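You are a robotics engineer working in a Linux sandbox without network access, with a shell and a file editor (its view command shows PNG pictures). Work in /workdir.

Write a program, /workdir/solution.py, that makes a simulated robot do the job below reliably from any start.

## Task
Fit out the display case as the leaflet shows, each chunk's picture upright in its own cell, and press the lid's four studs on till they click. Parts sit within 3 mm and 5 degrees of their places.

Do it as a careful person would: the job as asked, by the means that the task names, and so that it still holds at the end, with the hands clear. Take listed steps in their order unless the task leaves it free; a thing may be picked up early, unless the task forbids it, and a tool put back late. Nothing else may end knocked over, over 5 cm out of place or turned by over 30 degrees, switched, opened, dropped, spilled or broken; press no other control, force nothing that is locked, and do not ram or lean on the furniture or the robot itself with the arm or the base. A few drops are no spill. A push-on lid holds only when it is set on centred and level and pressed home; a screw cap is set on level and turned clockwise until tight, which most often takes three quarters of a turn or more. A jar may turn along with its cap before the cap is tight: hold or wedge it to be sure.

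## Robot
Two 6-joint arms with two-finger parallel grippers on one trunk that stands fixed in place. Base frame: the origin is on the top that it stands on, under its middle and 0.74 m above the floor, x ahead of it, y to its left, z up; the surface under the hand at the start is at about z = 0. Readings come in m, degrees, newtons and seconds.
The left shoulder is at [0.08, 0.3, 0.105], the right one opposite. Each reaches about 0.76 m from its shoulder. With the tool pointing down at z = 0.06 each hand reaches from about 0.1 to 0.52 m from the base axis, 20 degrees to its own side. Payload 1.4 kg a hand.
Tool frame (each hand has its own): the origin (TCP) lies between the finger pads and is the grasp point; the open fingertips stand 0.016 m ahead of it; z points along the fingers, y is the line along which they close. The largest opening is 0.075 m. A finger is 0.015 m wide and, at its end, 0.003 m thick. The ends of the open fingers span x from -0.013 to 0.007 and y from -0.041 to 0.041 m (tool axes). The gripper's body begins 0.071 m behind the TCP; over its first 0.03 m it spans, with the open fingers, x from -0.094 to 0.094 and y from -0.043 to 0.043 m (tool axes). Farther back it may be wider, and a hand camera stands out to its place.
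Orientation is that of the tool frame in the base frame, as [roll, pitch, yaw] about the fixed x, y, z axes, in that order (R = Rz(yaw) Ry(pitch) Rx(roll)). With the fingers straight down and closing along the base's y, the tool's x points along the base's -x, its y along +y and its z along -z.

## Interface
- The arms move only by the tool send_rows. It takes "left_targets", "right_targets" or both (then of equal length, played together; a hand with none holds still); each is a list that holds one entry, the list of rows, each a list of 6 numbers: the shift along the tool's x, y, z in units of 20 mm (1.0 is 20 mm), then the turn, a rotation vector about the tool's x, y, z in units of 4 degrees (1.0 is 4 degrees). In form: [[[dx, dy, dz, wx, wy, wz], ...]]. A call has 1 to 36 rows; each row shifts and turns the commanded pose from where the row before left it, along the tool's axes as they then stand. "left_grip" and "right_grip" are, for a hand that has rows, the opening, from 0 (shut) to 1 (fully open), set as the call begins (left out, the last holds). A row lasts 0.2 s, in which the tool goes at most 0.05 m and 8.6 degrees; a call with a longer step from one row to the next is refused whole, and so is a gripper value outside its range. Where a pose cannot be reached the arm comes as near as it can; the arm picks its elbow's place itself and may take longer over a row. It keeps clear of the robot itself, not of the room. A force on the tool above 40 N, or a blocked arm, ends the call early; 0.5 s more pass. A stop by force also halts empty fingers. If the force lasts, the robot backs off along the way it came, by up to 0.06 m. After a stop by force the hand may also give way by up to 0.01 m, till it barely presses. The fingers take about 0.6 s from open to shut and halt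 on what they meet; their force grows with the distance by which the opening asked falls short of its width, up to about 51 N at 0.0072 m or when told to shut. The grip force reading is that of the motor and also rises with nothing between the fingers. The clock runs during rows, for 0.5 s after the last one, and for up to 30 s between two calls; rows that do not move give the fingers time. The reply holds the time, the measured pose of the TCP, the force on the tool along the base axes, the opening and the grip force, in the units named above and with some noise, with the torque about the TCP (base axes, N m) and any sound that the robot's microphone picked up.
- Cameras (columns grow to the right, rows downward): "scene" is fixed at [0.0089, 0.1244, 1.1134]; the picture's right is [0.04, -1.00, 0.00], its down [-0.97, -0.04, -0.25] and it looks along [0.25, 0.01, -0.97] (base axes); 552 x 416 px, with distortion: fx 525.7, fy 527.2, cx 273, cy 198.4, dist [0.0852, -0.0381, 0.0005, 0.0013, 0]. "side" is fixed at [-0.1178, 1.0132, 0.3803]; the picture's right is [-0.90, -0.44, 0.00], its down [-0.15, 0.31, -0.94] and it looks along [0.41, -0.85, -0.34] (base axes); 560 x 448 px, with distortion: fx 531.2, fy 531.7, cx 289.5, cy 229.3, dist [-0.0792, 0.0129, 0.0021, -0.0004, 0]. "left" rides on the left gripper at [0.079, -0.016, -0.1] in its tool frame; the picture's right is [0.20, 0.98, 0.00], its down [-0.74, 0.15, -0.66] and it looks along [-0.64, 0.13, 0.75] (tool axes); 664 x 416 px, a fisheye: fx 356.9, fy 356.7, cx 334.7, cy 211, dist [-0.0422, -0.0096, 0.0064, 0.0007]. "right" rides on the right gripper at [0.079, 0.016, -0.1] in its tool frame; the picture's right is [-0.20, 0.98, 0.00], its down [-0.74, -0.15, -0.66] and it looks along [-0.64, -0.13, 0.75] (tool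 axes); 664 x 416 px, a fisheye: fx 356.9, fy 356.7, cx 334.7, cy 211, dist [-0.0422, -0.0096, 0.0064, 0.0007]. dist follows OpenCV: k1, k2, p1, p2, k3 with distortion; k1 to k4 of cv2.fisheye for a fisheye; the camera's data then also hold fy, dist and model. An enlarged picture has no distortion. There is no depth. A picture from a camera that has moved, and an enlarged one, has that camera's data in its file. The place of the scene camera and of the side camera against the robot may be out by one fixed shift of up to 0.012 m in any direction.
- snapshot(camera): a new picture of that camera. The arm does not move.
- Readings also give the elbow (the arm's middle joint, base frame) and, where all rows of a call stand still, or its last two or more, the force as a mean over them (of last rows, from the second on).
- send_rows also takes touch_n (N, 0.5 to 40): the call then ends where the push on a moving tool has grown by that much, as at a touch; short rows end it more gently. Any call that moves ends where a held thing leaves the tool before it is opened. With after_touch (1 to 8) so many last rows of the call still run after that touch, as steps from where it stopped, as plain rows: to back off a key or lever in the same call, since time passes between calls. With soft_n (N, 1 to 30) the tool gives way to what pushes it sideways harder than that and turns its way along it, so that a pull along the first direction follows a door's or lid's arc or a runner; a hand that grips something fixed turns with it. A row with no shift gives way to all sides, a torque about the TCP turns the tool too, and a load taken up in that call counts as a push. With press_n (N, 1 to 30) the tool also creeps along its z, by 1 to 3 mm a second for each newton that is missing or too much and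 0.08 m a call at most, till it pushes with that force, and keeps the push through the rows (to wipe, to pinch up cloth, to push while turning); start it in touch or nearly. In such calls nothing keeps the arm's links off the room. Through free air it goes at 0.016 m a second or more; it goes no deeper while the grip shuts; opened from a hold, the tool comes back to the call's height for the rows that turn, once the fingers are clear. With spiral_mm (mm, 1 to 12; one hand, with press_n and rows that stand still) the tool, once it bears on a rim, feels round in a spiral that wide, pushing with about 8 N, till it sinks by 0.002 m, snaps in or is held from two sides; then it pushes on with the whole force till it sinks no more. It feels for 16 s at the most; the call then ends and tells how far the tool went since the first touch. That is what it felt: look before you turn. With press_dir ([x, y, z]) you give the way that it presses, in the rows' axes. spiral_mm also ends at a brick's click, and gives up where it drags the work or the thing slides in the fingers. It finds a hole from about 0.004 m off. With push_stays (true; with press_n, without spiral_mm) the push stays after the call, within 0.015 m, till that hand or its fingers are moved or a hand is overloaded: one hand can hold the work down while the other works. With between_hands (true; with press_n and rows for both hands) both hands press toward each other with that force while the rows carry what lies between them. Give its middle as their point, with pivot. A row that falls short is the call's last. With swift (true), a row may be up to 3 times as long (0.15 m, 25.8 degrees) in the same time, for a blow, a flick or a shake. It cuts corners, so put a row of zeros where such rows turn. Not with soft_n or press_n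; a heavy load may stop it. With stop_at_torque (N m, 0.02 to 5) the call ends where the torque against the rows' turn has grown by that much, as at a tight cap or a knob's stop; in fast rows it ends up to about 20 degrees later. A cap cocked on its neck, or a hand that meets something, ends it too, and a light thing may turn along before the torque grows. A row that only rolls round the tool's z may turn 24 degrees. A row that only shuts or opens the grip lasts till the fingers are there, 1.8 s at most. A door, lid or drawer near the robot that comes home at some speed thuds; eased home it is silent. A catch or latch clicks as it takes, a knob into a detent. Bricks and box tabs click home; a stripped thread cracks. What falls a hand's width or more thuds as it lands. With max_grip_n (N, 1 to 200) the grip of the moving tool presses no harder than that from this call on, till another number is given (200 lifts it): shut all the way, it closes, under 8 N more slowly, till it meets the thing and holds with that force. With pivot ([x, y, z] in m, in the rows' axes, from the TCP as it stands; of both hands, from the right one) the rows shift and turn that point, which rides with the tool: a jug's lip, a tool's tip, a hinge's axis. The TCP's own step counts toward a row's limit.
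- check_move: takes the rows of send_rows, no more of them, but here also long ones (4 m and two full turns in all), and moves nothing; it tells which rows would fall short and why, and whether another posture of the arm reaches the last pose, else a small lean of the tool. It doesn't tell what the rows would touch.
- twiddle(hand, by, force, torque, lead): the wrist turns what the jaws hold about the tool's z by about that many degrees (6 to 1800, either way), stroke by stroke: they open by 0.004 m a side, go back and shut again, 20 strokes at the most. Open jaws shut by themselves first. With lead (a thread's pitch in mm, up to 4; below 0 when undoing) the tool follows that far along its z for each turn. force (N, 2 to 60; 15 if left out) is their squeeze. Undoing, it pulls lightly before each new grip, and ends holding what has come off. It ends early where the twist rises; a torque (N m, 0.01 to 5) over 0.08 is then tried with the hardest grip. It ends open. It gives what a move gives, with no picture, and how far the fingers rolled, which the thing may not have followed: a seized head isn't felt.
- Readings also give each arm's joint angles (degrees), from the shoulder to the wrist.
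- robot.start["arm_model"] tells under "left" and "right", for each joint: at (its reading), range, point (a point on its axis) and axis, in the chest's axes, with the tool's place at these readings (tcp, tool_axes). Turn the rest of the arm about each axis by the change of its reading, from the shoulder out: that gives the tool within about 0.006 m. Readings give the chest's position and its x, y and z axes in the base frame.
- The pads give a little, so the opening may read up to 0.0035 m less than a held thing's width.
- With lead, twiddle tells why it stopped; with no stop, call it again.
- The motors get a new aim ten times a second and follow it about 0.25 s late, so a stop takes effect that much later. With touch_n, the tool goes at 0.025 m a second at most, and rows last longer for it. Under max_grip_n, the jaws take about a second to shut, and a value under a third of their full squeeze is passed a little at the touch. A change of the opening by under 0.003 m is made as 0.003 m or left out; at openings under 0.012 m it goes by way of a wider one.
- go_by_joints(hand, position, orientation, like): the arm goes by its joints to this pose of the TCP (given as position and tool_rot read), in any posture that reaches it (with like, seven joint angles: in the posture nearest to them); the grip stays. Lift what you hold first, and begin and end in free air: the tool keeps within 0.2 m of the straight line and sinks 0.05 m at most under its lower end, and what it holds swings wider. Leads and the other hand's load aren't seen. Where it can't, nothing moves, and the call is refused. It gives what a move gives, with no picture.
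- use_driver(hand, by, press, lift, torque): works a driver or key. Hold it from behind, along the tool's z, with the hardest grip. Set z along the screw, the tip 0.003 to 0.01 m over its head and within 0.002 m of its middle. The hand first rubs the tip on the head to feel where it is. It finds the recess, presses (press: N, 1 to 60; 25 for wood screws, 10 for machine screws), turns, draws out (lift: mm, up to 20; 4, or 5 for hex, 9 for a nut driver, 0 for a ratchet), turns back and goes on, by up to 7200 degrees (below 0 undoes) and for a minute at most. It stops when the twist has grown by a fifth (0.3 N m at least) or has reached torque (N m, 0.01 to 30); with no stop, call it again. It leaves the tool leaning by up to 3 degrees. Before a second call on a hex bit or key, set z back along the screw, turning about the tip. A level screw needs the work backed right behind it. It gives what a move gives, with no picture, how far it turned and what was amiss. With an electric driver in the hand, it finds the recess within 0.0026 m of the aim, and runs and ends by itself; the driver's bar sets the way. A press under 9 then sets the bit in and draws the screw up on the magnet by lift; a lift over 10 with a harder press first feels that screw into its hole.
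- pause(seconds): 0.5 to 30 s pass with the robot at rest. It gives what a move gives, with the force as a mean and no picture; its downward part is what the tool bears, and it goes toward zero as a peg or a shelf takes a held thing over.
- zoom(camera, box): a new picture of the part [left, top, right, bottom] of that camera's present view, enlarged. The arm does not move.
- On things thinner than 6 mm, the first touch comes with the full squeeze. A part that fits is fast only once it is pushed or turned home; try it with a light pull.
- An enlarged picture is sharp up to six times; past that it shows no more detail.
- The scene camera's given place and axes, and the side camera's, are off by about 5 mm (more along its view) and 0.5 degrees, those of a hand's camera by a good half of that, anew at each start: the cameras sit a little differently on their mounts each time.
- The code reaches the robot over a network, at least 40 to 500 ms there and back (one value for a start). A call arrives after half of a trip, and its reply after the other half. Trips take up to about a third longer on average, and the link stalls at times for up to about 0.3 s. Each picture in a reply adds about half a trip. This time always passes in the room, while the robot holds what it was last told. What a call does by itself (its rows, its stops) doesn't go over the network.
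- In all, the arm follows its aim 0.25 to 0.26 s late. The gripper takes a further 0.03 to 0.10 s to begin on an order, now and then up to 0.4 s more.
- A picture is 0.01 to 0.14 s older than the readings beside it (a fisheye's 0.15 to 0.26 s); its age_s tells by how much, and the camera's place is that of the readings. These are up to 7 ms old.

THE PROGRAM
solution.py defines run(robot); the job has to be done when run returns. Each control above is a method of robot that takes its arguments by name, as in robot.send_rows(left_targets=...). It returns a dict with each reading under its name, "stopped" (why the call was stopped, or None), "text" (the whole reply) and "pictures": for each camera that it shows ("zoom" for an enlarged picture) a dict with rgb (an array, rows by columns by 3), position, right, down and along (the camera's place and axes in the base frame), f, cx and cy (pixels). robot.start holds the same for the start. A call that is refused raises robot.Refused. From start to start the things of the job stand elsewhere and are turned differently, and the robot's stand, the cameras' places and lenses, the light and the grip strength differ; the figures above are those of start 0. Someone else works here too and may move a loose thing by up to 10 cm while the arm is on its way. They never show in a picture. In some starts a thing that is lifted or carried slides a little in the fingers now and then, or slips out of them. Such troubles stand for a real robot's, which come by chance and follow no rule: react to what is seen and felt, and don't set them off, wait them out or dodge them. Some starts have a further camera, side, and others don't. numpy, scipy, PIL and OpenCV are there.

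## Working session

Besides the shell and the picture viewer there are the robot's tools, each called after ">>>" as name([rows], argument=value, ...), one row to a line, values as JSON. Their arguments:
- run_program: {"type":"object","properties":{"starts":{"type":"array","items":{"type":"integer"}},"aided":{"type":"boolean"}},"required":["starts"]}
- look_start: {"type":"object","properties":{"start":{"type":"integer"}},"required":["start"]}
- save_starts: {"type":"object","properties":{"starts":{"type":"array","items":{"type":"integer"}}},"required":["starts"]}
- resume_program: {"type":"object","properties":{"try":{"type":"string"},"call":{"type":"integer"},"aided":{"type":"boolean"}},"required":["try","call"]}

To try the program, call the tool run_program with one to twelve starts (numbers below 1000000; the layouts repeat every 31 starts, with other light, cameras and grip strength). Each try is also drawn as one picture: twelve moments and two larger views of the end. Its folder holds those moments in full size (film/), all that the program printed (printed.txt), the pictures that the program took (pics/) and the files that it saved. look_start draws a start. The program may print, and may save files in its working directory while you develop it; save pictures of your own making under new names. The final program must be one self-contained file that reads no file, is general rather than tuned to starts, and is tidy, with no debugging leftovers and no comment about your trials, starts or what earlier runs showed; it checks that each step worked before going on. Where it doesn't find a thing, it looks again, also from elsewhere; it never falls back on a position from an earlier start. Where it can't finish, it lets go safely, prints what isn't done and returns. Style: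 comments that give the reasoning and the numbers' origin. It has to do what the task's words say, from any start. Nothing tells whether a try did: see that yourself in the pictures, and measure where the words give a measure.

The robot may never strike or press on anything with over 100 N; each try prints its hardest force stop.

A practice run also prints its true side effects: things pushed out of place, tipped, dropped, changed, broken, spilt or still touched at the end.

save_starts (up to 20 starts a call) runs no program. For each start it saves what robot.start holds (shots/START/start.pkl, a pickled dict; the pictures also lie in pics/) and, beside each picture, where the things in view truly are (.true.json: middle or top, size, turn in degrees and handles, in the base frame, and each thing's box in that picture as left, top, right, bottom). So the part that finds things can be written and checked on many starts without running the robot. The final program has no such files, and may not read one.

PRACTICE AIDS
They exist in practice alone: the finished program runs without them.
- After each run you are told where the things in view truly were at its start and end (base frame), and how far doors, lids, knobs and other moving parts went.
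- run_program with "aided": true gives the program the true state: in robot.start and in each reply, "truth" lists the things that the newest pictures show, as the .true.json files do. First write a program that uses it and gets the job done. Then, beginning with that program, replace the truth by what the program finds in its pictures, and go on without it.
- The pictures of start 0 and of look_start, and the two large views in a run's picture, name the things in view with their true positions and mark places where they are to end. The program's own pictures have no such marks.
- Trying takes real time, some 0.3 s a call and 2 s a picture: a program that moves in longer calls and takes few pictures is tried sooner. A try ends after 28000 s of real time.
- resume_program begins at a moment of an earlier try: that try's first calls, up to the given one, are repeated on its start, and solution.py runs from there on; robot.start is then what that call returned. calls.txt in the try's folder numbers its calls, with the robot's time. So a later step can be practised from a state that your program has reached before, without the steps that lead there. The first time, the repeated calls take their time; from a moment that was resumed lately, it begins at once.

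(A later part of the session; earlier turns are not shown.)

```bash
cd /workdir && ls && wc -l src/* && cat build.sh && cat src/70_room.py
```

```text
__pycache__
batch.py
build.sh
c1.py
c2.py
c3.py
c4.py
c5.py
cal1.py
cal2.py
cal3.py
cal4.py
cal5.py
cal6.py
cal7.py
cal8.py
cal9.py
calib.py
crop.py
dev.py
ed.py
ev.sh
exp
f0.py
f1.py
f2.py
f3.py
f4.py
fake.py
fits.py
g1.py
g2.py
g3.py
k1.py
k2.py
k3.py
k4.py
k5.py
k6.py
k7.py
k8.py
k9.py
lg.sh
m1.py
m2.py
mont.py
ortho.py
pics
q.py
q2.py
q3.py
q4.py
q5.py
q6.py
q7.py
refit.py
reg.pkl
reg.py
runs
shots
sm.sh
solution.py
src
src_bak24
src_bak32
st.py
start0
studfit.py
t1.py
t2.py
t3.py
t4.py
t5.py
t6.py
t7.py
t8.py
t9.py
tab.py
v
why.py
     9 src/00_head.py
   105 src/10_geom.py
    80 src/20_picture.py
   216 src/30_shapes.py
   273 src/40_models.py
   170 src/45_find.py
    55 src/50_kin.py
    70 src/55_hand.py
    89 src/60_belief.py
   200 src/65_arm.py
   441 src/70_room.py
   226 src/80_parts.py
   725 src/90_job.py
  2659 total
#!/bin/bash
# build.sh final | exp-name
cd /workdir
if [ "$1" = final ]; then cat src/*.py | grep -v '^ *trace(' > ${2:-solution.py}; python -m py_compile ${2:-solution.py}
else cat src/*.py exp/trace.py exp/$1.py > solution.py; python -m py_compile solution.py; fi
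# ---------------------------------------------------------------- the room: looking, and keeping clear

class Thing(Frame):
    """A thing on the table. How it is searched for: stencil, the height and reach of that, the grid's
    pitch, the turns to try, and the share of its outline that must show for it to count as seen."""

    stencil, level, reach, pitch, yaws, enough = None, 0.0, 0.2, 5 * MM, (0.0,), 0.55
    vague = 1.2         # how far off the stencil's best place may be, in pitches
    least = 20          # with fewer edge points, a find may be a stretch of some other thing
    lie = upright = None
    favour = 0.05       # the lead in that share that it is given for being upright
    handled = False     # once it has been handled, it may lie in any way and on anything

    def __init__(self, belief, name, shape):
        super().__init__(belief, belief, np.eye(4), np.eye(6))
        self.name, self.shape, self.known, self.in_doubt = name, shape, False, False

    def rest_at(self, T, shift, angle, lie=None):
        """Believe it to rest at about T. If that is on the mat, its height and lean are certain."""
        if lie:
            self.lie, self.shape = lie, lie.shape
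        height, lean = 0.2 * MM, 0.001
        if carry(T, self.shape.corners)[:, 2].min() > MM or np.abs(T[2, :3]).max() < np.cos(DEG):
            across = np.sqrt(self.shape.radius ** 2 - (self.shape.high - self.shape.middle) ** 2)
            height, lean = 5 * MM, np.minimum(8 * MM / across, (3 if self.lie is self.upright else 10) * DEG)
        self.reset(self.belief, T, in_own_axes(T, spread([shift, shift, height], [0, 0, angle])) + spread(0, lean))

    def guesses(self, picture, area):
        return sweep(picture, self.stencil, self.level, self.reach, self.pitch, self.yaws, area)

    def homes(self):
        """Poses in or on other things where it may have stayed."""
        return []

    def could_be(self, picture, T, others):
        """Whether more than its outline speaks for it lying at T, among these other solids."""
        return True

    def confirm(self, picture):
        """Settle what its outline leaves open."""

    def surroundings(self):
        return self.T[:2, 3] + np.array([[-1], [1]]) * (0.15 + self.reach)


class Case(Thing):
    stencil, level, yaws, least = staticmethod(case_stencil), RIM, np.arange(0, 180, 4) * DEG, 120
    enough = 0.5

    def guesses(self, picture, area):
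        """From above it looks the same either way round, so its front is taken to face as it did."""
        return [T if T[:3, 0] @ self.T[:3, 0] > 0 else T @ HALF_TURN for T in super().guesses(picture, area)]


class Rack(Thing):
    stencil, level, pitch, yaws, enough = staticmethod(rack_stencil), 0.0325, 4 * MM, np.arange(0, 360, 5) * DEG, 0.5
    least = 60

    def guesses(self, picture, area):
        """But for the long divider's ends, it looks the same the other way round."""
        for T in super().guesses(picture, area):
            yield from (T, T @ standing(0, RACK_SEATS[3][1, 3], np.pi))


class Pin(Thing):
    least = 10


class Leaflet(Thing):
    stencil, reach, yaws, enough, vague = staticmethod(leaflet_stencil), 0.25, np.arange(-40, 41, 2) * DEG, 0.7, 4

    def guesses(self, picture, area):
        """The foot of the back wall looks much the same, but has no mat beyond its ends."""
        back = mat_bounds(picture)[1, 0]
        return [T for T in super().guesses(picture, area) if T[0, 3] < back - 0.05]


# The robot's own fixed parts: each arm's foot plate with the space over it that the robot refuses
# to enter, each arm's column, and the camera mast between them.
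FEET = [base * [1, 1, 0] for base in BASES.values()]
FIXTURES = [(Shape([(box((-40, 40), (-102, 102), (0, 4)), HIDING), (box((-27, 27), (-95, 95), (0, 45)), HIDING),
                    (column(0.036, 0, 0.06), HIDING), (column(0.056, 0.06, 0.145), HIDING)]), pose(foot)) for foot in FEET]
FIXTURES += [(Shape([(column(0.052, 0, 0.06), HIDING)]), np.eye(4))]
PLATES = Shape([(box((-35, 35), (-100, 100), (0, 2)) + foot, STEEL) for foot in FEET] +
               [(column(0.036, 0, 0.1) + foot, HIDING) for foot in FEET],
               [loop(rectangle(0.035, 0.1, 2 * MM) + foot, 4 * MM) for foot in FEET])
MAST = Shape([(box((-250, 35), (-32, 32), (0, 800)), HIDING)]), np.eye(4)       # it leans back within this
FOLDED = np.array([-55, 146, 25, 0, 0]) * DEG       # all joints but the swing: low and short, so it hides little


def lookouts():
    """Postures from which a hand's camera overlooks the table, either aslant or straight down."""
    postures = []
    for reach in 0.18, 0.27, 0.36:
        q = joints_for("left", pose(BASES["left"] + [reach, 0, 0.03], about(1, np.pi)))
        for swing, wrist in itertools.product(range(-130, 131, 13), [(0, 0), (0, 90), (0, -90), (-30, 90), (30, -90)]):
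            postures.append(np.r_[swing * DEG, q[1:4], np.radians(wrist)])
    return np.array(postures)


LOOKOUTS = lookouts()


def way_points(side, ends):
    """Postures by which a way between these two may lead: each of them lifted or folded, and others scattered between
    them, both as they come and drawn in, with the hand hanging down."""
    rng = np.random.default_rng(0)
    scattered = ends[0] + np.outer(np.clip(rng.uniform(-0.2, 1.2, 300), 0, 1), ends[1] - ends[0])
    scattered[::3, 1:4] = LOOKOUTS[rng.integers(len(LOOKOUTS), size=100), 1:4]
    scattered += rng.standard_normal((300, 6)) * rng.uniform(0.1, 0.9, (300, 1)) * [0.4, 0.4, 0.4, 0.4, 0.2, 0.8]
    lifted = joints_for(side, shifted(tool_pose(side, ends), 0.04 * UP))
    q = np.vstack([lifted, np.c_[ends[:, 0], [FOLDED] * 2], scattered])
    return q[((q > LOWEST + 0.04) & (q < HIGHEST - 0.04)).all(1) & (q[:, 2] > 0.5)]


class Room:
    def __init__(self, robot):
        self.robot, self.belief = robot, Belief()
        self.arms = [Arm(robot, side, self.belief) for side in BASES]
        self.lenses = {name: Picture(robot.start["pictures"][name], name) for name in ("scene", *BASES)}
        self.cameras = {arm.side: arm.camera for arm in self.arms}
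        self.cameras["scene"] = Frame(self.belief, self.belief, self.lenses["scene"].T, spread([0.007, 0.007, 0.01], 0.6 * DEG))
        self.things, self.mat = [], None

    # ---- pictures

    def picture(self, camera, box=None):
        if box is None:
            result = Picture(self.robot.snapshot(camera=camera)["pictures"][camera], camera)
        else:
            result = Picture(self.robot.zoom(camera=camera, box=[int(v) for v in box])["pictures"]["zoom"], camera)
        result.T = self.cameras[camera].T
        trace("picture", result)
        return result

    def close_up(self, camera, points):
        """A picture enlarged to these points of the room, as far as they are in view."""
        lens = self.lenses[camera]
        uv = lens.project(carry(inverse(self.cameras[camera].T), points)).reshape(-1, 2)
        size = np.array([lens.width, lens.height])
        low, high = np.clip(uv.min(0) - 12, 0, size), np.clip(uv.max(0) + 12, 0, size)
        return self.picture(camera, np.r_[low, high] if (high - low > 20).all() else None)

    def sharp_scene(self):
        whole = self.picture("scene")
        size = np.array([whole.width, whole.height])
        boxes = [np.r_[np.maximum(size * cell // 3 - 6, 0), np.minimum(size * (cell + 1) // 3 + 6, size)]
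                 for cell in np.array(list(np.ndindex(3, 3)))]
        return mosaic(whole, [self.picture("scene", box) for box in boxes])

    def calibrate_camera(self, arm):
        """Find how a hand's camera sits from where it sees the open fingers."""
        guess, J = self.belief.between(arm.camera, arm)
        fit = fit_edges(self.lenses[arm.side], FingerOutline(arm.gap), guess, J @ self.belief.cov @ J.T)
        if fit.share > 0.4:
            self.belief.learn(J, fit, spread(0.15 * MM, 0.15 * DEG))

    def calibrate_scene_camera(self, picture):
        """Find how it sits from where it sees the arms' foot plates. If it stands low, half a degree of
        tilt would misplace the wall at the far end of the mat by several centimetres."""
        guess, J = self.belief.between(self.cameras["scene"], self.belief)
        arms = [solid for arm in self.arms for solid in arm.solids()]
        fit = fit_edges(picture, PLATES, guess, J @ self.belief.cov @ J.T, lambda T: [(shape, T @ at) for shape, at in arms])
        trace("plates", fit.share, fit.count, as_six(inverse(guess) @ fit.T) / U_)
        if fit.share > 0.5 and fit.count > 25:
            self.belief.learn(J, fit, spread(0.7 * MM, 0.15 * DEG))
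        picture.T = self.cameras["scene"].T

    # ---- measuring and finding

    def solids(self, without=(), arms=()):
        return (FIXTURES + [(thing.shape, thing.T) for thing in self.things if thing.known and thing not in without] +
                [solid for arm in arms for solid in arm.solids()])

    def hidden(self, camera, points, solids):
        view = inverse(self.cameras[camera].T)
        X = carry(view, points)
        return cast([(shape, view @ T) for shape, T in solids], unit(X))[0] < np.linalg.norm(X, axis=1)

    def hand_of(self, frame):
        while frame is not self.belief and frame not in self.arms:
            frame = frame.parent
        return frame

    def fit(self, thing, picture, cov):
        """Fit a thing about where it is believed to be. What stands or rides with it shifts along with it."""
        view = inverse(self.cameras[picture.camera].T)
        guess = view @ thing.T
        along = [other for other in self.things
                 if other.known and other is not thing and self.hand_of(other) is self.hand_of(thing)]
        fixed = [(shape, view @ T) for shape, T in self.solids(along + [thing], self.arms * picture.shows_arms)]
        along = [(other.shape, inverse(thing.T) @ other.T) for other in along]
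        fit = thing.shape.fit(picture, guess, cov + spread(0.05 * MM, 0.02 * DEG),
                              lambda T: fixed + [(shape, T @ offset) for shape, offset in along])
        trace("fit", thing, [picture], guess, cov, fit, fixed + [(shape, fit.T @ offset) for shape, offset in along])
        return fit

    def doubt(self, thing, fit, picture):
        """The error that a fit has however good it looks. Blur and my sizes misplace an edge a little,
        which in a small thing makes a large error of distance and tilt."""
        eye = inverse(fit.T)[:3, 3] - thing.shape.middle
        share = 0.001 + (0.05 * MM + thing.shape.smear * length(eye) / picture.focal[0]) / thing.shape.high[0]
        return spread(0.1 * MM, share * np.array([2, 2, 0.5])) + np.pad(np.outer(eye, eye) * share ** 2, (0, 3))

    def measure(self, thing, picture, *slacks):
        """Refine a thing's pose from a picture; False if it is not seen. It may have moved by the first slack or,
        if that gives no good fit, by the next; the arm may then also be further off than was thought."""
        camera, tried = self.cameras[picture.camera], []
        _, J = self.belief.between(camera, thing)
        arms = [arm for arm in self.arms if (arm is camera.parent) != (arm is self.hand_of(thing))]
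        astray = sum(J[:, arm.span][:, :6] @ J[:, arm.span][:, :6].T for arm in arms)
        for k, slack in enumerate(slacks):
            fit = self.fit(thing, picture, 2 * J @ self.belief.cov @ J.T + slack + astray * ((0.2 + 0.6 * k) * DEG) ** 2)
            needed = max(tried[0][2].count if tried else 0, 1)      # a wider fit must not win by hiding its edges
            tried.append((fit.share * min(fit.count / needed, fit.count >= thing.least / 2) - 0.07 * k, k, fit))
            if max(tried)[0] > thing.enough + 0.2:
                break
        share, k, fit = max(tried)
        if share < thing.enough:
            return False
        doubt = self.doubt(thing, fit, picture)
        self.belief.loosen(thing, slacks[k])
        for arm, angle in itertools.product(arms, (0.1, 0.2, 0.3, 0.5)):
            if self.belief.surprise(J, fit, doubt) > 3.5:
                trace("surprise", self.belief.surprise(J, fit, doubt))
                arm.loosen(angle * DEG)
        trace("measured", self, thing, camera, fit, doubt)
        self.belief.learn(J, fit, doubt)
        return True

    def let_down(self, thing, shape, T):
        """The pose in which a thing of this shape, let down level from over T, comes to rest on what is under it."""
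        middle, level = carry(T, shape.middle) * [1, 1, 0], np.arange(0, 0.06, 0.5 * MM)
        foot = (shape.spread_points(0.85) - shape.middle) @ T[:3, :3].T * [1, 1, 0]
        columns, heights = middle + foot[:, None] + level[:, None] * UP, np.zeros(len(foot))
        for other, place in self.solids([thing])[len(FIXTURES):]:
            heights = np.maximum(heights, (level * (other.clearance(place, columns) <= 0)).max(1))
        steepest = 0.6 if shape.radius > 0.05 else 0
        *slope, height = linprog([0, 0, 1], -(foot + UP), -heights, bounds=[(-steepest, steepest)] * 2 + [(0, 1)]).x
        return pose(middle + height * UP, turn(np.arctan([slope[1], -slope[0], 0]))) @ shifted(T, -middle)

    def rests(self, thing, shape, T, eye):
        """A thing that seems to lie on the mat at T may also lie nearer to the eye, on top of something."""
        sight, rests = eye - carry(T, shape.middle), [T]
        for height in 0, RIM:
            for _ in range(2):
                rest = self.let_down(thing, shape, shifted(T, sight * [1, 1, 0] * height / sight[2]))
                height = (carry(rest, shape.middle) - carry(T, shape.middle))[2]
            if all(np.abs(rest - earlier).max() > 0.006 for earlier in rests):
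                rests.append(rest)
        core, others = shape.spread_points(0.6), self.solids([thing])[len(FIXTURES):]
        return [rest for rest in rests if all(other.clearance(place, carry(rest, core)).min() > -MM for other, place in others)]

    def on_mat(self, T):
        return ((T[:2, 3] > self.mat[0]) & (T[:2, 3] < self.mat[1] + 0.03)).all()

    def guesses(self, thing, picture, area):
        """Where a picture may show a thing: each time a picture to judge by, a pose, a lie and how vague the turn is."""

        def enlarged(T):
            if not thing.handled or picture.camera != "scene":
                return picture
            return self.close_up("scene", carry(T, thing.shape.corners)[:, None] + box((-30, 30), (-30, 30), (0, 20)))

        def best(count, spots, others):         # leaving out what is just a detail of one of the others
            behind = ((T, picture.on_level(picture.pixel([T[:3, 3] + thing.level * UP]), 5 * MM)) for T in spots)
            return itertools.islice((T for T, point in behind if self.on_mat(T) and not self.hidden(picture.camera, point, others)[0]), count)

        narrow, small = min(thing.reach, np.ptp(thing.shape.corners[:, 1])) < 0.05, thing.shape.radius < 0.05
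        others = self.solids([thing], self.arms * picture.shows_arms)
        for T in [*thing.homes(), *best(2 if thing.handled else 6, thing.guesses(picture, area), others if narrow else [])]:
            yield enlarged(T), T, thing.upright, 3 * DEG
        if thing.handled:
            parts = self.solids([other for other in self.things if other is thing or not other.lie], self.arms)
            for spot in best(3, thing.fallen_spots(picture, area), parts if small else []):
                view = enlarged(spot)
                for T, lie, vague in thing.lies_at(spot):
                    yield from ((view, rest, lie, vague) for rest in self.rests(thing, lie.shape, T, picture.T[:3, 3]))

    def choose(self, thing, guesses):
        """Believe a thing to lie as in that of these guesses which fits its picture best; False if none fits."""
        before, tried = (thing.parent, thing.local, thing.lie, thing.shape, self.belief.cov.copy()), []
        for picture, guess, lie, vague in guesses:
            camera = self.cameras[picture.camera]
            thing.rest_at(guess, 0.1, 1.0, lie)
            G, J = self.belief.between(camera, thing)
            ray = unit(inverse(G)[:3, 3])       # the guess tells the direction in which it lies, and its turn
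            told = np.pad(np.eye(3) - np.outer(ray, ray), (0, 3)) / (thing.vague * thing.pitch) ** 2
            told[3:, 3:] = np.outer(guess[2, :3], guess[2, :3]) / vague ** 2
            fit = self.fit(thing, picture, np.linalg.inv(np.linalg.inv(J @ self.belief.cov @ J.T) + told))
            picture.T, T = camera.T, camera.T @ fit.T
            fits = fit.share >= thing.enough and fit.count >= thing.least
            if fits and self.on_mat(T) and thing.could_be(picture, T, self.solids([thing])[len(FIXTURES):]):
                merit = fit.count / (fit.count / fit.share + 2 * thing.least * thing.handled)      # a few points prove little
                tried.append((merit + thing.favour * (lie is thing.upright), len(tried), picture, guess, lie, J, fit))
            else:
                tried.append((0, len(tried)))
            if len(tried) % 2 == 0 and max(tried)[0] > thing.enough + thing.favour + 0.15 and not thing.handled:
                break
        if not tried or not max(tried)[0]:
            thing.parent, thing.local, thing.lie, thing.shape, self.belief.cov = before
            return False
        _, _, picture, guess, lie, J, fit = max(tried)
        thing.rest_at(guess, 0.1, 1.0, lie)
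        self.belief.learn(J, fit, self.doubt(thing, fit, picture))
        thing.known, thing.in_doubt, picture.T = True, thing.handled, self.cameras[picture.camera].T
        thing.confirm(picture)
        trace("found", self, thing)
        return True

    def find(self, thing, picture, area=TABLE):
        """Search a picture for a thing that lies somewhere on the table."""
        picture.T = self.cameras[picture.camera].T
        return self.choose(thing, list(self.guesses(thing, picture, area)))

    # ---- keeping clear

    def clearance(self, arm, q, gap, load=None, without=(), beside=None):
        """For each row of joint angles, the least distance of the arm from anything else. load is (thing, its pose
        in the hand); the things in without do not count; beside lists solids to go by instead of the other arm's."""
        balls = hand_balls(arm.side, gap)
        if load:
            thing, held = load
            points = np.vstack([thing.shape.corners[::1 + len(thing.shape.corners) // 24], thing.shape.edges[::5, :3]])
            balls = np.vstack([balls, np.c_[carry(held, points), np.zeros(len(points))]])
            without = [*without, thing]
        T = tool_pose(arm.side, q)
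        hand = balls[:, :3] @ T[:, :3, :3].transpose(0, 2, 1) + T[:, None, :3, 3]
        limbs, thickness = limb_balls(arm.side, q)
        points, radii = np.concatenate([hand, limbs[:, 3:]], 1), np.r_[balls[:, 3], thickness[3:]]
        # The table, and the walls that stand along the mat's far and right edges.
        room = np.minimum(points[..., 2], np.minimum(self.mat[1, 0] - points[..., 0], points[..., 1] - self.mat[0, 1]) - 0.01)
        for shape, place in [MAST] + self.solids(without) + (self.other(arm).solids() if beside is None else beside):
            room = np.minimum(room, shape.clearance(place, points) - shape.berth)
        own = np.linalg.norm(hand[:, :, None] - limbs[:, None, :5], axis=3) - thickness[:5] - balls[:, 3:]
        return np.minimum((room - radii).min(1), own.min((1, 2)) - 0.01)

    def route(self, arm, goal, gap):
        """A clear path of joint angles: straight if that will do, else a short one by way of other postures (A* search)."""
        load, ends = arm.load and (arm.load, arm.load.local), np.array([arm.joints, goal])
        room = self.clearance(arm, ends, gap, load)

        def clear(q):       # two centimetres of room, but near either end no more than there is at that end
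            needed = np.minimum(0.02, (room - 2 * MM + 0.03 * np.abs(q[:, None] - ends).max(2)).min(1))
            return self.clearance(arm, q, gap, load) >= needed

        stops = way_points(arm.side, ends)
        stops = np.vstack([ends, stops[clear(stops)]])
        legs = np.linalg.norm(stops[:, None] - stops, axis=2)
        paths, untried = {0: ends[:0]}, np.full(legs.shape, np.inf)     # untried: the length of the path that a leg would end
        untried[0, 1:] = legs[0, 1:]
        for _ in range(1500):
            a, b = np.unravel_index((untried + 1.4 * legs[1]).argmin(), legs.shape)
            so_far, untried[a, b] = untried[a, b], np.inf
            if np.isinf(so_far):
                break
            leg = np.linspace(stops[a], stops[b], int(np.abs(stops[b] - stops[a]).max() / (3 * DEG)) + 3)
            if clear(leg[::4]).all() and clear(leg).all():
                paths[b], untried[b] = np.vstack([paths[a], leg]), so_far + legs[b]
                untried[:, list(paths)] = np.inf
            if 1 in paths:
                return paths[1]
        arm.shunned.append(goal)
        raise Setback(f"no clear way for the {arm.side} arm")

    def other(self, arm):
        return self.arms[arm is self.arms[0]]

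    def make_way(self, arm, goal):
        """Have the other arm folded away, well clear of where this one is to go."""
        other, there = self.other(arm), arm.solids(goal)
        folded = np.abs(other.q[1:] - FOLDED).max() < 0.2
        if not other.load and (not folded or self.clearance(other, other.joints[None], other.gap, beside=there)[0] < 0.03):
            self.park(other, clear_of=there)

    def may_go(self, arm, *poses):
        self.make_way(arm, joints_for(arm.side, poses[0]))
        return arm.allows(*poses)

    def travel(self, arm, goal, gap=None):
        self.make_way(arm, goal)
        arm.follow(self.route(arm, goal, max(arm.gap, gap or 0)), gap=gap)

    def park(self, arm, keep_in_view=None, clear_of=()):
        """Fold an arm away, swung to where it hides the fewest of these points from the scene camera."""
        outward = np.sign(BASES[arm.side][1])
        postures = np.array([np.r_[swing * outward * DEG, FOLDED] for swing in (10, 0, -15, 40, -35, 70, 100, 130)])
        room = self.clearance(arm, postures, arm.gap, beside=[*self.other(arm).solids(), *clear_of])
        postures = postures[room >= min(0.03, room.max())]
        if keep_in_view is not None:
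            postures = sorted(postures, key=lambda q: self.hidden("scene", keep_in_view, arm.solids(q)).sum())
        for posture in postures:
            if np.abs(arm.joints - posture).max() < 0.1:
                return
            with contextlib.suppress(Setback):
                return arm.follow(self.route(arm, posture, arm.gap))
        raise Setback(f"no room to fold the {arm.side} arm")

    def look_from_elsewhere(self, points, facing=None, arms=None):
        """Bring a hand's camera to where it sees most of these points (of faces with these normals).
        Gives its picture and which points it shows; no picture if none can be seen."""
        views = []
        for arm in arms or self.arms:
            postures = LOOKOUTS[self.clearance(arm, LOOKOUTS, arm.gap, beside=[]) > 0.025]
            hand = [(hand_shape(WIDEST), inverse(arm.camera.local))]
            for q, T in zip(postures, tool_pose(arm.side, postures) @ arm.camera.local):
                X, toward = carry(inverse(T), points), unit(T[:3, 3] - points)
                distance = np.linalg.norm(X, axis=1)
                square = (toward * (UP if facing is None else facing)).sum(1)
                shows = self.lenses[arm.side].inside(self.lenses[arm.side].project(X), 30) & (square > 0.4) & (distance < 0.42)
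                shows[shows] = np.isinf(cast(hand, unit(X[shows]))[0])
                views.append(((shows * (1 + square - distance)).sum(), arm, q, shows))
        for worth, arm, q, shows in sorted(views, key=lambda view: -view[0])[:5]:
            if worth > 0:
                with contextlib.suppress(Setback):
                    self.travel(arm, q, None if arm.load else WIDEST)
                    return self.picture(arm.side), shows
        return None, None

    def overview(self):
        """A sharp picture of the whole table, put together from two postures of the arms so that they hide little."""
        first = self.sharp_scene()
        if self.mat is None:
            self.mat = mat_bounds(first)
        arms = [solid for arm in self.arms for solid in arm.solids()]
        points, _, shows = from_above(first, 0, 0.02, self.mat)
        unseen = points[shows][self.hidden("scene", points[shows], arms)]
        for arm in self.arms:
            self.park(arm, unseen)
        second = self.sharp_scene()
        pixels = np.stack(np.meshgrid(np.arange(0, first.width, 8), np.arange(0, first.height, 8)), -1)
        ground = first.on_level(pixels.reshape(-1, 2), 0)
        covered = self.hidden("scene", ground, [solid for arm in self.arms for solid in arm.solids()])
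        covered = cv2.dilate(np.float32(covered).reshape(pixels.shape[:2]), np.ones((5, 5)))
        covered *= ~self.hidden("scene", ground, arms).reshape(covered.shape)
        blend = cv2.resize(cv2.blur(covered, (3, 3)), (first.width, first.height))[..., None]
        second.rgb, second.shows_arms = second.rgb + blend * (first.rgb - second.rgb), False
        trace("overview", self, second)
        return second
```

```bash
cd /workdir && cat src/90_job.py | head -420
```

```text
# ---------------------------------------------------------------- the job

DETOUR = 2.5        # the cost of putting a part down and taking it anew; a hand tilted by 22 degrees costs 1

# How a divider is threaded in: one end is dipped and rubbed till it finds its slot; pushed to that slot's back, it sets
# the other end right. Key rows: number, shift lengthwise, each end's height over the rim (mm), how widely each is rubbed.
THREADING = np.array([(0, 0, 6, 6, 0, 0), (4, 2.5, 2, 12, 0, 0), (9, 2.5, -2, 9, 0.3, 0), (15, 2.5, -3, 8, 1, 0),
                      (24, 2.5, -4, 7, 1, 0), (28, 2, -7, 6, 0.3, 0), (35, -3, -7, 6, 0.3, 0), (38, -3.5, -7, 2, 0, 0),
                      (43, -4, -7, -2, 0, 0.3), (49, -4, -7, -3, 0, 1), (58, -4, -7, -4, 0, 1), (64, -1, -8, -8, 0, 0)])


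class Job(Room):
    def __init__(self, robot):
        super().__init__(robot)
        self.case = case = Case(self.belief, "case", None)
        self.leaflet, self.rack = Leaflet(self.belief, "leaflet", LEAFLET), Rack(self.belief, "rack", None)
        self.dividers = [LongDivider("long divider", case, pose(FLOOR * UP), self.rack, RACK_SEATS[0])]
        self.dividers += [ShortDivider(f"short divider {k}", case, standing(x * CELL_PITCH, 0, np.pi / 2, FLOOR),
                                       self.rack, RACK_SEATS[k]) for k, x in enumerate((0, -1, 1), 1)]
        self.chunks = [ChunkPart(colour, case, standing((k % 4 - 1.5) * CELL_PITCH, (0.5 - k // 4) * ROW_PITCH, 0, FLOOR))
                       for k, colour in enumerate(CHUNKS)]
        self.lid, self.studs = LidPart("lid", case, pose(RIM * UP)), []
        for k, place in enumerate(PINS, 1):
            pin = Pin(self.belief, "pin", PIN)
            pin.reset(case, pose(place), spread(0.2 * MM, 0.1 * DEG))
            self.studs.append(Stud(f"stud {k}", pin, pose(LID_THICKNESS * UP)))
        self.parts = self.dividers + self.chunks + [self.lid] + self.studs      # in the leaflet's order
        self.regroup()
        self.things = [self.case, self.leaflet, self.rack] + self.parts
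        self.front_known = False

    def regroup(self):
        """A divider that is not being dealt with counts as a part of the rack or case that it stands in."""
        for holder, shape in (self.rack, rack_shape), (self.case, case_shape):
            holder.shape = shape([(d.shape, d.local) for d in self.dividers if d.parent is holder and not d.known])

    # ---- finding things

    def survey(self):
        for arm in self.arms:
            self.calibrate_camera(arm)
        picture = self.overview()
        self.search([thing for thing in self.things if thing not in self.dividers], picture)
        if self.case.known:
            self.read_nameplate(picture)

    def search(self, wanted, picture, area=TABLE):
        """Find these things in a picture and, as long as any is missing, through the hands' cameras."""
        unseen = from_above(picture, 0, 0.04, np.clip(area, *self.mat))[0].reshape(-1, 3)
        for _ in range(10):
            wanted = [thing for thing in wanted if not self.find(thing, picture, area)]
            if not wanted or not len(unseen):
                break
            picture, shown = self.look_from_elsewhere(unseen)
            if picture is None:
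                break
            unseen = unseen[~shown]
        return not wanted

    def read_nameplate(self, picture):
        """Settle which long side is the front, if either shows well: the brass plate is yellower than the wood beside it."""
        picture.T, eye = self.cameras[picture.camera].T, (inverse(self.case.T) @ picture.T)[:3, 3]
        side = np.sign(eye[1])
        x = np.r_[np.arange(-38, 39, 2), np.arange(55, 94, 2), np.arange(-93, -54, 2)]
        points = carry(self.case.T, box(x, [72 * side], (14, 17, 20)))
        uv = picture.pixel(points)
        shows = picture.inside(uv) & ~self.hidden(picture.camera, points, self.solids([self.case], self.arms))
        plate = np.repeat(np.abs(x) < 45, 3)
        if unit(eye - [0, 0.072 * side, 0])[1] * side < 0.3 or min(shows[plate].mean(), shows[~plate].mean()) < 0.3:
            return
        blue = tint(picture.sample(uv))[:, 1]
        yellower = np.median(blue[shows & ~plate]) - np.median(blue[shows & plate])
        trace("nameplate", picture.camera, side, yellower)
        self.front_known = yellower > 0.25 or abs(yellower) < 0.08
        if self.front_known and (yellower > 0.25) == (side > 0):
            self.case.local = self.case.local @ HALF_TURN
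            self.belief.loosen(self.case, np.zeros((6, 6)), [-1, -1, 1, -1, -1, 1])

    def find_front(self):
        points = box(range(-75, 76, 15), (-72, 72), (17,))
        for _ in range(4):
            if self.front_known:
                return
            picture, shown = self.look_from_elsewhere(carry(self.case.T, points), np.outer(np.sign(points[:, 1]), self.case.T[:3, 1]))
            if picture is None:
                break
            if self.track(self.case, picture):
                self.read_nameplate(picture)
                points = points[~shown]
            else:
                self.find_again(self.case)
        if not self.front_known:
            raise Setback("the nameplate was not seen")

    def track(self, thing, picture):
        """Measure a thing where it is expected, or else a good way around there."""
        slacks = (spread([size, size, 0], [0, 0, size / thing.shape.radius]) for size in (0.3 * MM, 8 * MM))
        return self.measure(thing, picture, *(in_own_axes(thing.T, slack) for slack in slacks))

    def find_again(self, thing):
        """Look for a thing that is not where it was: nearby first, then all over the table."""
        near = thing.surroundings()
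        corners = block(near[:, 0], near[:, 1], (0, 0.04))
        for arm in self.arms:
            if not arm.load:
                self.park(arm, np.vstack([circle(share * (0.15 + thing.reach), 0) for share in (0.1, 0.25, 0.4, 0.6, 1)]) + thing.T[:3, 3])
        if not self.search([thing], self.close_up("scene", corners), near) and not self.search([thing], self.sharp_scene()):
            thing.handled = thing in self.parts         # something may have knocked it over
            raise Setback(f"the {thing.name} was not found")

    def sight(self, thing, picture):
        """Measure a thing on the table from the hand. If it has been moved, find it and have the step planned anew."""
        expected = thing.T
        if not self.track(thing, picture) and not self.find(thing, picture, thing.surroundings()):
            self.find_again(thing)
            raise Setback(f"the {thing.name} was not where it had been")
        self.expect(thing, expected)

    def expect(self, thing, T):
        change = apart(T, thing.T)
        if length(change[:3]) > 0.025 or length(change[3:]) > 25 * DEG:
            raise Setback(f"the {thing.name} was not where it had been")

    # ---- choosing hand and grip

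    def rate(self, part, arm, T, rise, gap):
        """For each of these tool poses, the cost of holding the part there and of getting there from above."""
        cost = arm.strain(T) + arm.strain(over(T, rise)) + arm.strain(shifted(T, rise * UP)) / 9
        able = np.flatnonzero(np.isfinite(cost))
        checks = [(T, 0.3 * MM, 3 * MM), (over(T, rise), 3 * MM, 0.02)]
        if isinstance(part.lie, Cornered):      # a little higher, the table no longer counts as the nearest thing
            checks.append((shifted(T, 0.01 * UP), 0, 0.011))
        for poses, least, plenty in checks if len(able) else ():
            room = self.clearance(arm, joints_for(arm.side, poses[able]), gap, without=[part], beside=[])
            cost[able] += np.where(room > least, 2 * np.maximum(1 - room / plenty, 0) ** 2, np.inf)
        return cost

    def rise_of(self, part):
        return part.depth if part.handled else 0.02 if part.shape.radius > 0.05 else 0.004

    def seat_costs(self, part):
        """For each hand and each grip on the upright part, the cost of bringing it to its seat."""
        lie, costs = part.upright, []
        for arm in self.arms:
            seats = [part.seat] if part in self.studs else part.seats
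            each = np.array([self.rate(part, arm, part.site.T @ seat @ lie.grips, part.depth, lie.width[1] + MM) for seat in seats])
            if part in self.studs:      # round, so any grip at the same tilt serves for all
                each = np.tile(each.reshape(len(part.seats), -1), len(part.seats))
            costs.append(each.min(0) + 0.5 * lie.costs)
        return np.array(costs)

    def onward_costs(self, part):
        """For each hand and each grip on a part as it lies, the cost of going on from there."""
        if isinstance(part.lie, Cornered):
            return np.zeros((2, len(part.lie.grips)))
        if isinstance(part.lie, Tipped):
            return np.array([[0 if part.lie.can_roll(grip) else np.inf for grip in part.lie.grips]] * 2)
        seating = self.seat_costs(part)
        if part.lie is part.upright:
            return seating
        passing = [(taking_over(grip, part.upright.grips) + part.upright.costs).min() for grip in part.lie.grips]
        return passing + np.minimum(seating.min(1, keepdims=True)[::-1], DETOUR)        # the other hand then fits it

    def plan(self, part):
        """The hand, grip and opening to take a part with and, if it cannot well go on from there,
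        the pose on the table to bring it to first: from there it is taken anew, by either hand. None if no grip fits."""
        best, least = None, np.inf
        for lie, opening, cost in part.ways_to_take():
            if cost < least:
                taking = np.array([self.rate(part, arm, part.T @ lie.grips, self.rise_of(part), opening) for arm in self.arms]) + lie.costs
                if cost + taking.min() < least:
                    best, least = (lie, opening, taking), cost + taking.min()
        if not best:
            return None
        lie, opening, taking = best
        part.lie = lie
        onward = self.onward_costs(part)
        direct = taking + onward
        relay = direct.min() > taking.min() + DETOUR and self.relay(
            part, (lie.T @ lie.grips, taking), (lie.T @ lie.grips, onward + lie.costs), direct.min() - DETOUR)
        if not relay and np.isinf(direct.min()):
            raise Setback(f"no hand can bring the {part.name} to its seat")
        k, g, spot = relay or (*np.unravel_index(direct.argmin(), direct.shape), None)
        trace("plan", part.name, "at", part.T[:3, 3], "taking %.2f direct %.2f" % (taking[k, g], direct.min()), self.arms[k].side, "tilt %.0f" % (180 - lean_of(part.T @ lie.grips[g]) / DEG), None if spot is None else spot[:2, 3])
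        return self.arms[k], lie.grips[g], opening, spot @ lie.T if relay else None

    def relay(self, part, leaving, retaking, bound=np.inf):
        """The cheapest hand, grip and spot on the mat to leave a part at for taking it anew, if any is under the bound.
        Each of the two is given as tool poses over the spot, and their costs so far for each hand."""
        if np.isinf(leaving[1].min() + retaking[1].min()):
            return None
        spots, crowding = self.free_spots(part)
        rough, best = crowding.copy(), None
        for grips, costs in leaving, retaking:
            useful = costs < costs.min() + 1.0
            rough += np.hstack([arm.strain(spots[:, None] @ grips[some]) + cost[some]
                                for arm, some, cost in zip(self.arms, useful, costs)]).min(1)
        for count, s in enumerate(np.argsort(rough)[:150]):
            if rough[s] >= bound or (count > 8 and bound < rough[s] + 0.5):
                break
            first, second = (costs + [self.rate(part, arm, spots[s] @ grips, 0.02, part.lie.opening) for arm in self.arms]
                             for grips, costs in (leaving, retaking))
            if first.min() + second.min() + crowding[s] < bound:
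                bound, best = first.min() + second.min() + crowding[s], (*np.unravel_index(first.argmin(), first.shape), spots[s])
        return best

    def free_spots(self, part):
        """Poses on the mat where a part could be put down, and a cost for being near other things or far off."""
        turns = range(0, 360, 30) if part not in self.studs else range(0, 360, 45)
        spots = np.array([standing(x, y, yaw * DEG) for x in np.arange(0.15, 0.5, 0.035)
                          for y in np.arange(-0.49, 0.6, 0.035) for yaw in turns])
        way = np.linalg.norm(spots[:, None, :2, 3] - [part.T[:2, 3], self.case.T[:2, 3]], axis=2)
        foot = np.unique((carry(part.lie.T, part.shape.spread_points(1, 0.035)) * [1, 1, 0]).round(6), axis=0) + 2 * MM * UP
        points = foot @ spots[:, :3, :3].transpose(0, 2, 1) + spots[:, None, :3, 3]
        room = np.minimum(points[..., :2] - self.mat[0], self.mat[1] - points[..., :2]).min((1, 2))
        for shape, T in self.solids([part]):
            near = (room > 0.02) & (np.linalg.norm(spots[:, :3, 3] - carry(T, shape.middle), axis=1) < shape.radius + part.shape.radius + 0.05)
            room[near] = np.minimum(room[near], shape.clearance(T, points[near]).min(1))
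        free = room > 0.02
        return spots[free], (np.maximum(1 - room / 0.05, 0) + 0.5 * way.sum(1))[free]

    # ---- taking, handing over and putting down

    def take(self, arm, part, grip, opening):
        lie, rise = part.lie, self.rise_of(part)
        self.travel(arm, joints_for(arm.side, over(part.T @ grip, rise)), opening)
        self.sight_part(arm, part)
        # A second look with the fingertips just above the part leaves only a short way to go blind.
        T = part.T @ grip
        clear = carry(lie.T, part.shape.corners)[:, 2].max() + 8 * MM - ((lie.T @ grip)[2, 3] - 0.016)
        near = shifted(T, min(rise, clear) * UP + max(clear - rise, 0) * T[:3, 2] / T[2, 2])
        arm.move(near)
        self.sight_part(arm, part)
        if part in self.studs:
            self.track(part, self.close_up(arm.side, carry(part.T, STUD.corners)))
        T = part.T @ grip
        arm.move(shifted(T, min(rise, clear) * UP), T, step=0.008)
        held = self.close_on(arm, part, lie, grip)
        arm.withdraw(rise)
        if not held:
            raise Setback(f"the fingers missed the {part.name}")

    def close_on(self, arm, part, lie, grip):
        """Shut the fingers on a part. If they do not meet it, they open again."""
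        T, opening = part.T @ grip, arm.gap
        if length(apart(arm.T, T)[:3]) > 1.2 * MM:
            arm.move(T)
        trace("at grasp", apart(arm.T, T) / U_)
        arm.grip(0)
        part.handled = True
        if not lie.width[0] - 2 * MM < arm.gap < lie.width[1] + 2 * MM:
            arm.grip(opening)
            self.belief.loosen(part, in_own_axes(part.T, spread([5 * MM, 5 * MM, 0], [0, 0, 0.1])))
            return False
        part.ride_on(arm)
        arm.load, part.lie, part.shape, part.fitted = part, lie, lie.shape, False
        part.settle_in(inverse(grip))
        return True

    def sight_part(self, arm, part):
        picture = self.picture(arm.side)
        if part.parent is not self.belief:
            self.sight(self.rack if part.parent is self.rack else self.case, picture)
        self.sight(part, picture)
        if part.in_doubt:       # from afar, the ways in which a part may lie look much alike
            T = part.T
            if part in self.studs:
                picture = self.close_up(arm.side, carry(T, STUD.spread_points(1.8)))
            self.choose(part, [(picture, *guess) for guess in [(T, part.lie, DEG), *part.lies_at(T @ inverse(part.lie.T))]])
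            part.in_doubt = False
            self.expect(part, T)

    def see_load(self, arm, picture):
        """Measure how the part lies in the hand, where it may have slid. Where the fingers hide it, their gap must do."""
        part = arm.load
        if arm.has_lost_load():
            raise Setback(f"the {part.name} has slipped from the hand")
        own = adjoint(inverse(part.local))
        self.measure(part, picture, *(own @ spread(np.array([size, 0.1, size]) * MM, np.array([0.1, 1.2 * size, 0.1]) * DEG) @ own.T
                                      for size in (0.5, 4)))
        trace("in hand", part.name, as_six(part.local) / U_)

    def put_down(self, arm, rest):
        part = arm.load
        self.travel(arm, joints_for(arm.side, over(rest @ inverse(part.local), 0.02)))
        self.see_load(arm, self.picture(arm.side))
        T = rest @ inverse(part.local)
        arm.move(shifted(T, 0.02 * UP), shifted(T, 3 * MM * UP), step=0.008, free=False)
        self.press(arm, 2)
        arm.grip(part.lie.opening)
        arm.load, off = None, apart(rest, part.T) * [1, 1, 0, 0, 0, 1]
        part.rest_at(advanced(rest, off), 2 * MM, 2 * MM / part.shape.radius)
        part.known = part.lie is part.upright
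        arm.withdraw(0.02)

    def set_aside(self, arm):
        """Put down what a hand holds where it can best go on to its seat; a tipped part is rolled over, if it can be."""
        part, grip = arm.load, inverse(arm.load.local)
        only_this = np.array([[0 if one is arm else np.inf] for one in self.arms])
        retaking = part.upright.grips, np.minimum(self.seat_costs(part), 20) + part.upright.costs
        rests = [part.lie.rolled(grip)] * 3 if isinstance(part.lie, Tipped) else []
        for rest in rests + [part.lie.T] * 3:
            jutting = max(MM - carry(rest @ grip, finger_corners(part.lie.opening, 1)[0])[:, 2].min(), 0)
            relay = self.relay(part, (shifted(rest @ grip, (jutting + MM) * UP)[None], only_this), retaking)
            if relay and self.may_go(arm, relay[2] @ rest @ grip):
                return self.put_down(arm, relay[2] @ rest)
        raise Setback(f"there is no spot to put the {part.name} on")

    def drag_clear(self, part):
        """Draw a part that lies too close to something for any grip into the open, under the shut fingertips."""
        lie, height = part.lie, carry(part.lie.T, part.shape.corners)[:, 2].max() * UP
        costs = np.array([self.rate(part, arm, shifted(part.T, height) @ lie.grips, 0.03, 0) + 3 * lie.costs for arm in self.arms])
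        k, g = np.unravel_index(costs.argmin(), costs.shape)
        if np.isinf(costs[k, g]):       # half hidden and from afar, it may have seemed to lie where it does not
            picture, _ = self.look_from_elsewhere(carry(part.T, part.shape.corners))
            part.known = picture is not None and self.find(part, picture, part.surroundings())
            raise Setback(f"no hand can reach the {part.name}")
        arm, in_doubt = self.arms[k], part.in_doubt
        self.travel(arm, joints_for(arm.side, over(shifted(part.T, height) @ lie.grips[g], 0.03)), lie.opening)
        self.sight_part(arm, part)
        if in_doubt:            # seen from close by, it may turn out to have room after all
            return
        ways = np.vstack([circle(far * MM, 0, 16) for far in (5, 10, 15, 22, 30)])
        points = carry(part.T, part.shape.spread_points(1)) + ways[:, None] + 0.014 * UP
        room = np.min([np.minimum(shape.clearance(T, points), 0.02) for shape, T in self.solids([part])], 0)
        way = ways[np.argmin(((0.02 - room) ** 2).mean(1))]
        T = shifted(part.T, height) @ lie.grips[g]
        arm.move(shifted(T, 0.03 * UP), shifted(T, 4 * MM * UP), step=0.008, gap=0)
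        self.press(arm, 2)
        self.press(arm, 2, arm.commands_near([shifted(arm.T, share * way) for share in np.linspace(0.1, 1.1, 12)]))
        trace("dragged", way / MM, apart(T, arm.T) / U_)
        part.rest_at(shifted(part.T, way), 0.01, 0.2)
        part.known = False
        arm.withdraw(0.03)

    def meeting(self, giver):
        """A pose in the air to hold a part out in, and the grip with which the other hand is to take it there."""
        part, taker, back = giver.load, self.other(giver), pose(-0.08 * UP)
        draws = np.random.default_rng(0).uniform([0.18, -0.15, 0.13, -np.pi, -0.9, -1.5], [0.48, 0.15, 0.3, np.pi, 0.9, 1.5], (20000, 6))
        poses = np.tile(np.eye(4), (len(draws), 1, 1))
        poses[:, :3, 3], poses[:, :3, :3] = draws[:, :3], about(2, draws[:, 3]) @ about(1, draws[:, 4]) @ about(0, draws[:, 5])

        def cost(arm, T):       # a camera that looks down sees the part against the mat
            return arm.strain(T) + arm.strain(T @ back) + 2 * (T @ arm.camera.local)[..., 2, 2]

        giving = cost(giver, poses @ inverse(part.local)) + 3 * draws[:, 2]
        poses, giving, grips = poses[np.argsort(giving)[:2000]], np.sort(giving)[:2000], part.upright.grips
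        seating = np.minimum(self.seat_costs(part)[self.arms.index(taker)], 2 * DETOUR) + part.upright.costs
        costs = giving[:, None] + cost(taker, poses[:, None] @ grips) + seating + taking_over(inverse(part.local), grips)
        for index in np.argsort(costs, None)[:min(600, np.isfinite(costs).sum())]:
            T, grip = poses[index // len(grips)], grips[index % len(grips)]
            gives, takes = joints_for(giver.side, T @ inverse(part.local)), joints_for(taker.side, T @ grip @ [np.eye(4), back])
            if (self.clearance(taker, takes, part.upright.opening, without=[part], beside=giver.solids(gives)) > [0.007, 0.02]).all():
                if self.clearance(giver, gives[None], giver.gap, (part, part.local), beside=[])[0] > 0.025:
                    trace("meeting", costs.ravel()[index], as_six(T) / U_, gives / DEG, takes[0] / DEG)
                    return gives, takes[1], grip
        raise Setback(f"the hands cannot meet to pass the {part.name}")

    def hand_over(self, giver):
        """Pass a divider that is held by its edges to the other hand, which takes it by its faces."""
        part, taker = giver.load, self.other(giver)
        gives, waits, grip = self.meeting(giver)
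        self.travel(giver, gives)
        self.see_load(giver, self.picture(giver.side))
        self.travel(taker, waits, 0.03)
        try:
            for back in 0.06, 0.035, 0:
                if not self.measure(part, self.picture(taker.side), spread(0.5 * MM, 0.5 * DEG), spread(3 * MM, 3 * DEG)):
                    giver.shunned.append(gives)
                    raise Setback(f"the {taker.side} hand did not see the {part.name}")
                taker.move(part.T @ grip @ pose(-max(back, 0.03) * UP), part.T @ grip @ pose(-back * UP), step=0.008)
            if not self.close_on(taker, part, part.upright, grip):
                raise Setback(f"the fingers missed the {part.name}")
            giver.load = None
            giver.grip(part.flat.opening)
        finally:
            free = taker if giver.load else giver
            free.move(free.T @ pose(-0.07 * UP))
        return taker

    def fetch(self, part):
        """Get a part into a hand that can bring it to its seat."""
        for _ in range(24):
            arm = self.hand_of(part)
            if arm in self.arms and part.lie is part.upright:
                return arm
            if arm in self.arms and part in self.dividers:
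                return self.hand_over(arm)
            if arm in self.arms:
                self.set_aside(arm)
            if not part.known:
                self.find_again(part)
            plan = self.plan(part)
            if not plan:
                self.drag_clear(part)
                continue
            arm, grip, opening, rest = plan
            T = np.array([at @ grip for at in (part.T, rest) if at is not None])
            if self.may_go(arm, *T, *over(T, self.rise_of(part))):
                self.take(arm, part, grip, opening)
                if rest is not None:
                    self.put_down(arm, rest)
        raise Setback(f"no grip on the {part.name} served")

    # ---- fitting

    def tool_at(self, part, seat, height=0.0):
        return part.site.T @ shifted(seat, height * UP) @ inverse(part.local)

    def off_seat(self, part, seat):
        """How far each corner of a part is from its place (n x 3, in the case's axes)."""
        return carry(inverse(part.site.T) @ part.T, part.shape.corners) - carry(seat, part.shape.corners)

    def see_both(self, arm):
        """Measure the case and the held part. A stud has but a millimetre to spare, so it and its pin are enlarged."""
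        part, picture = arm.load, self.picture(arm.side)
        self.sight(self.case, picture)
        if part in self.studs:
            picture = self.close_up(arm.side, np.vstack([carry(T, STUD.corners) for T in (part.T, part.site.T)]))
            self.measure(part.site, picture, spread([MM, MM, 0], 0))
```

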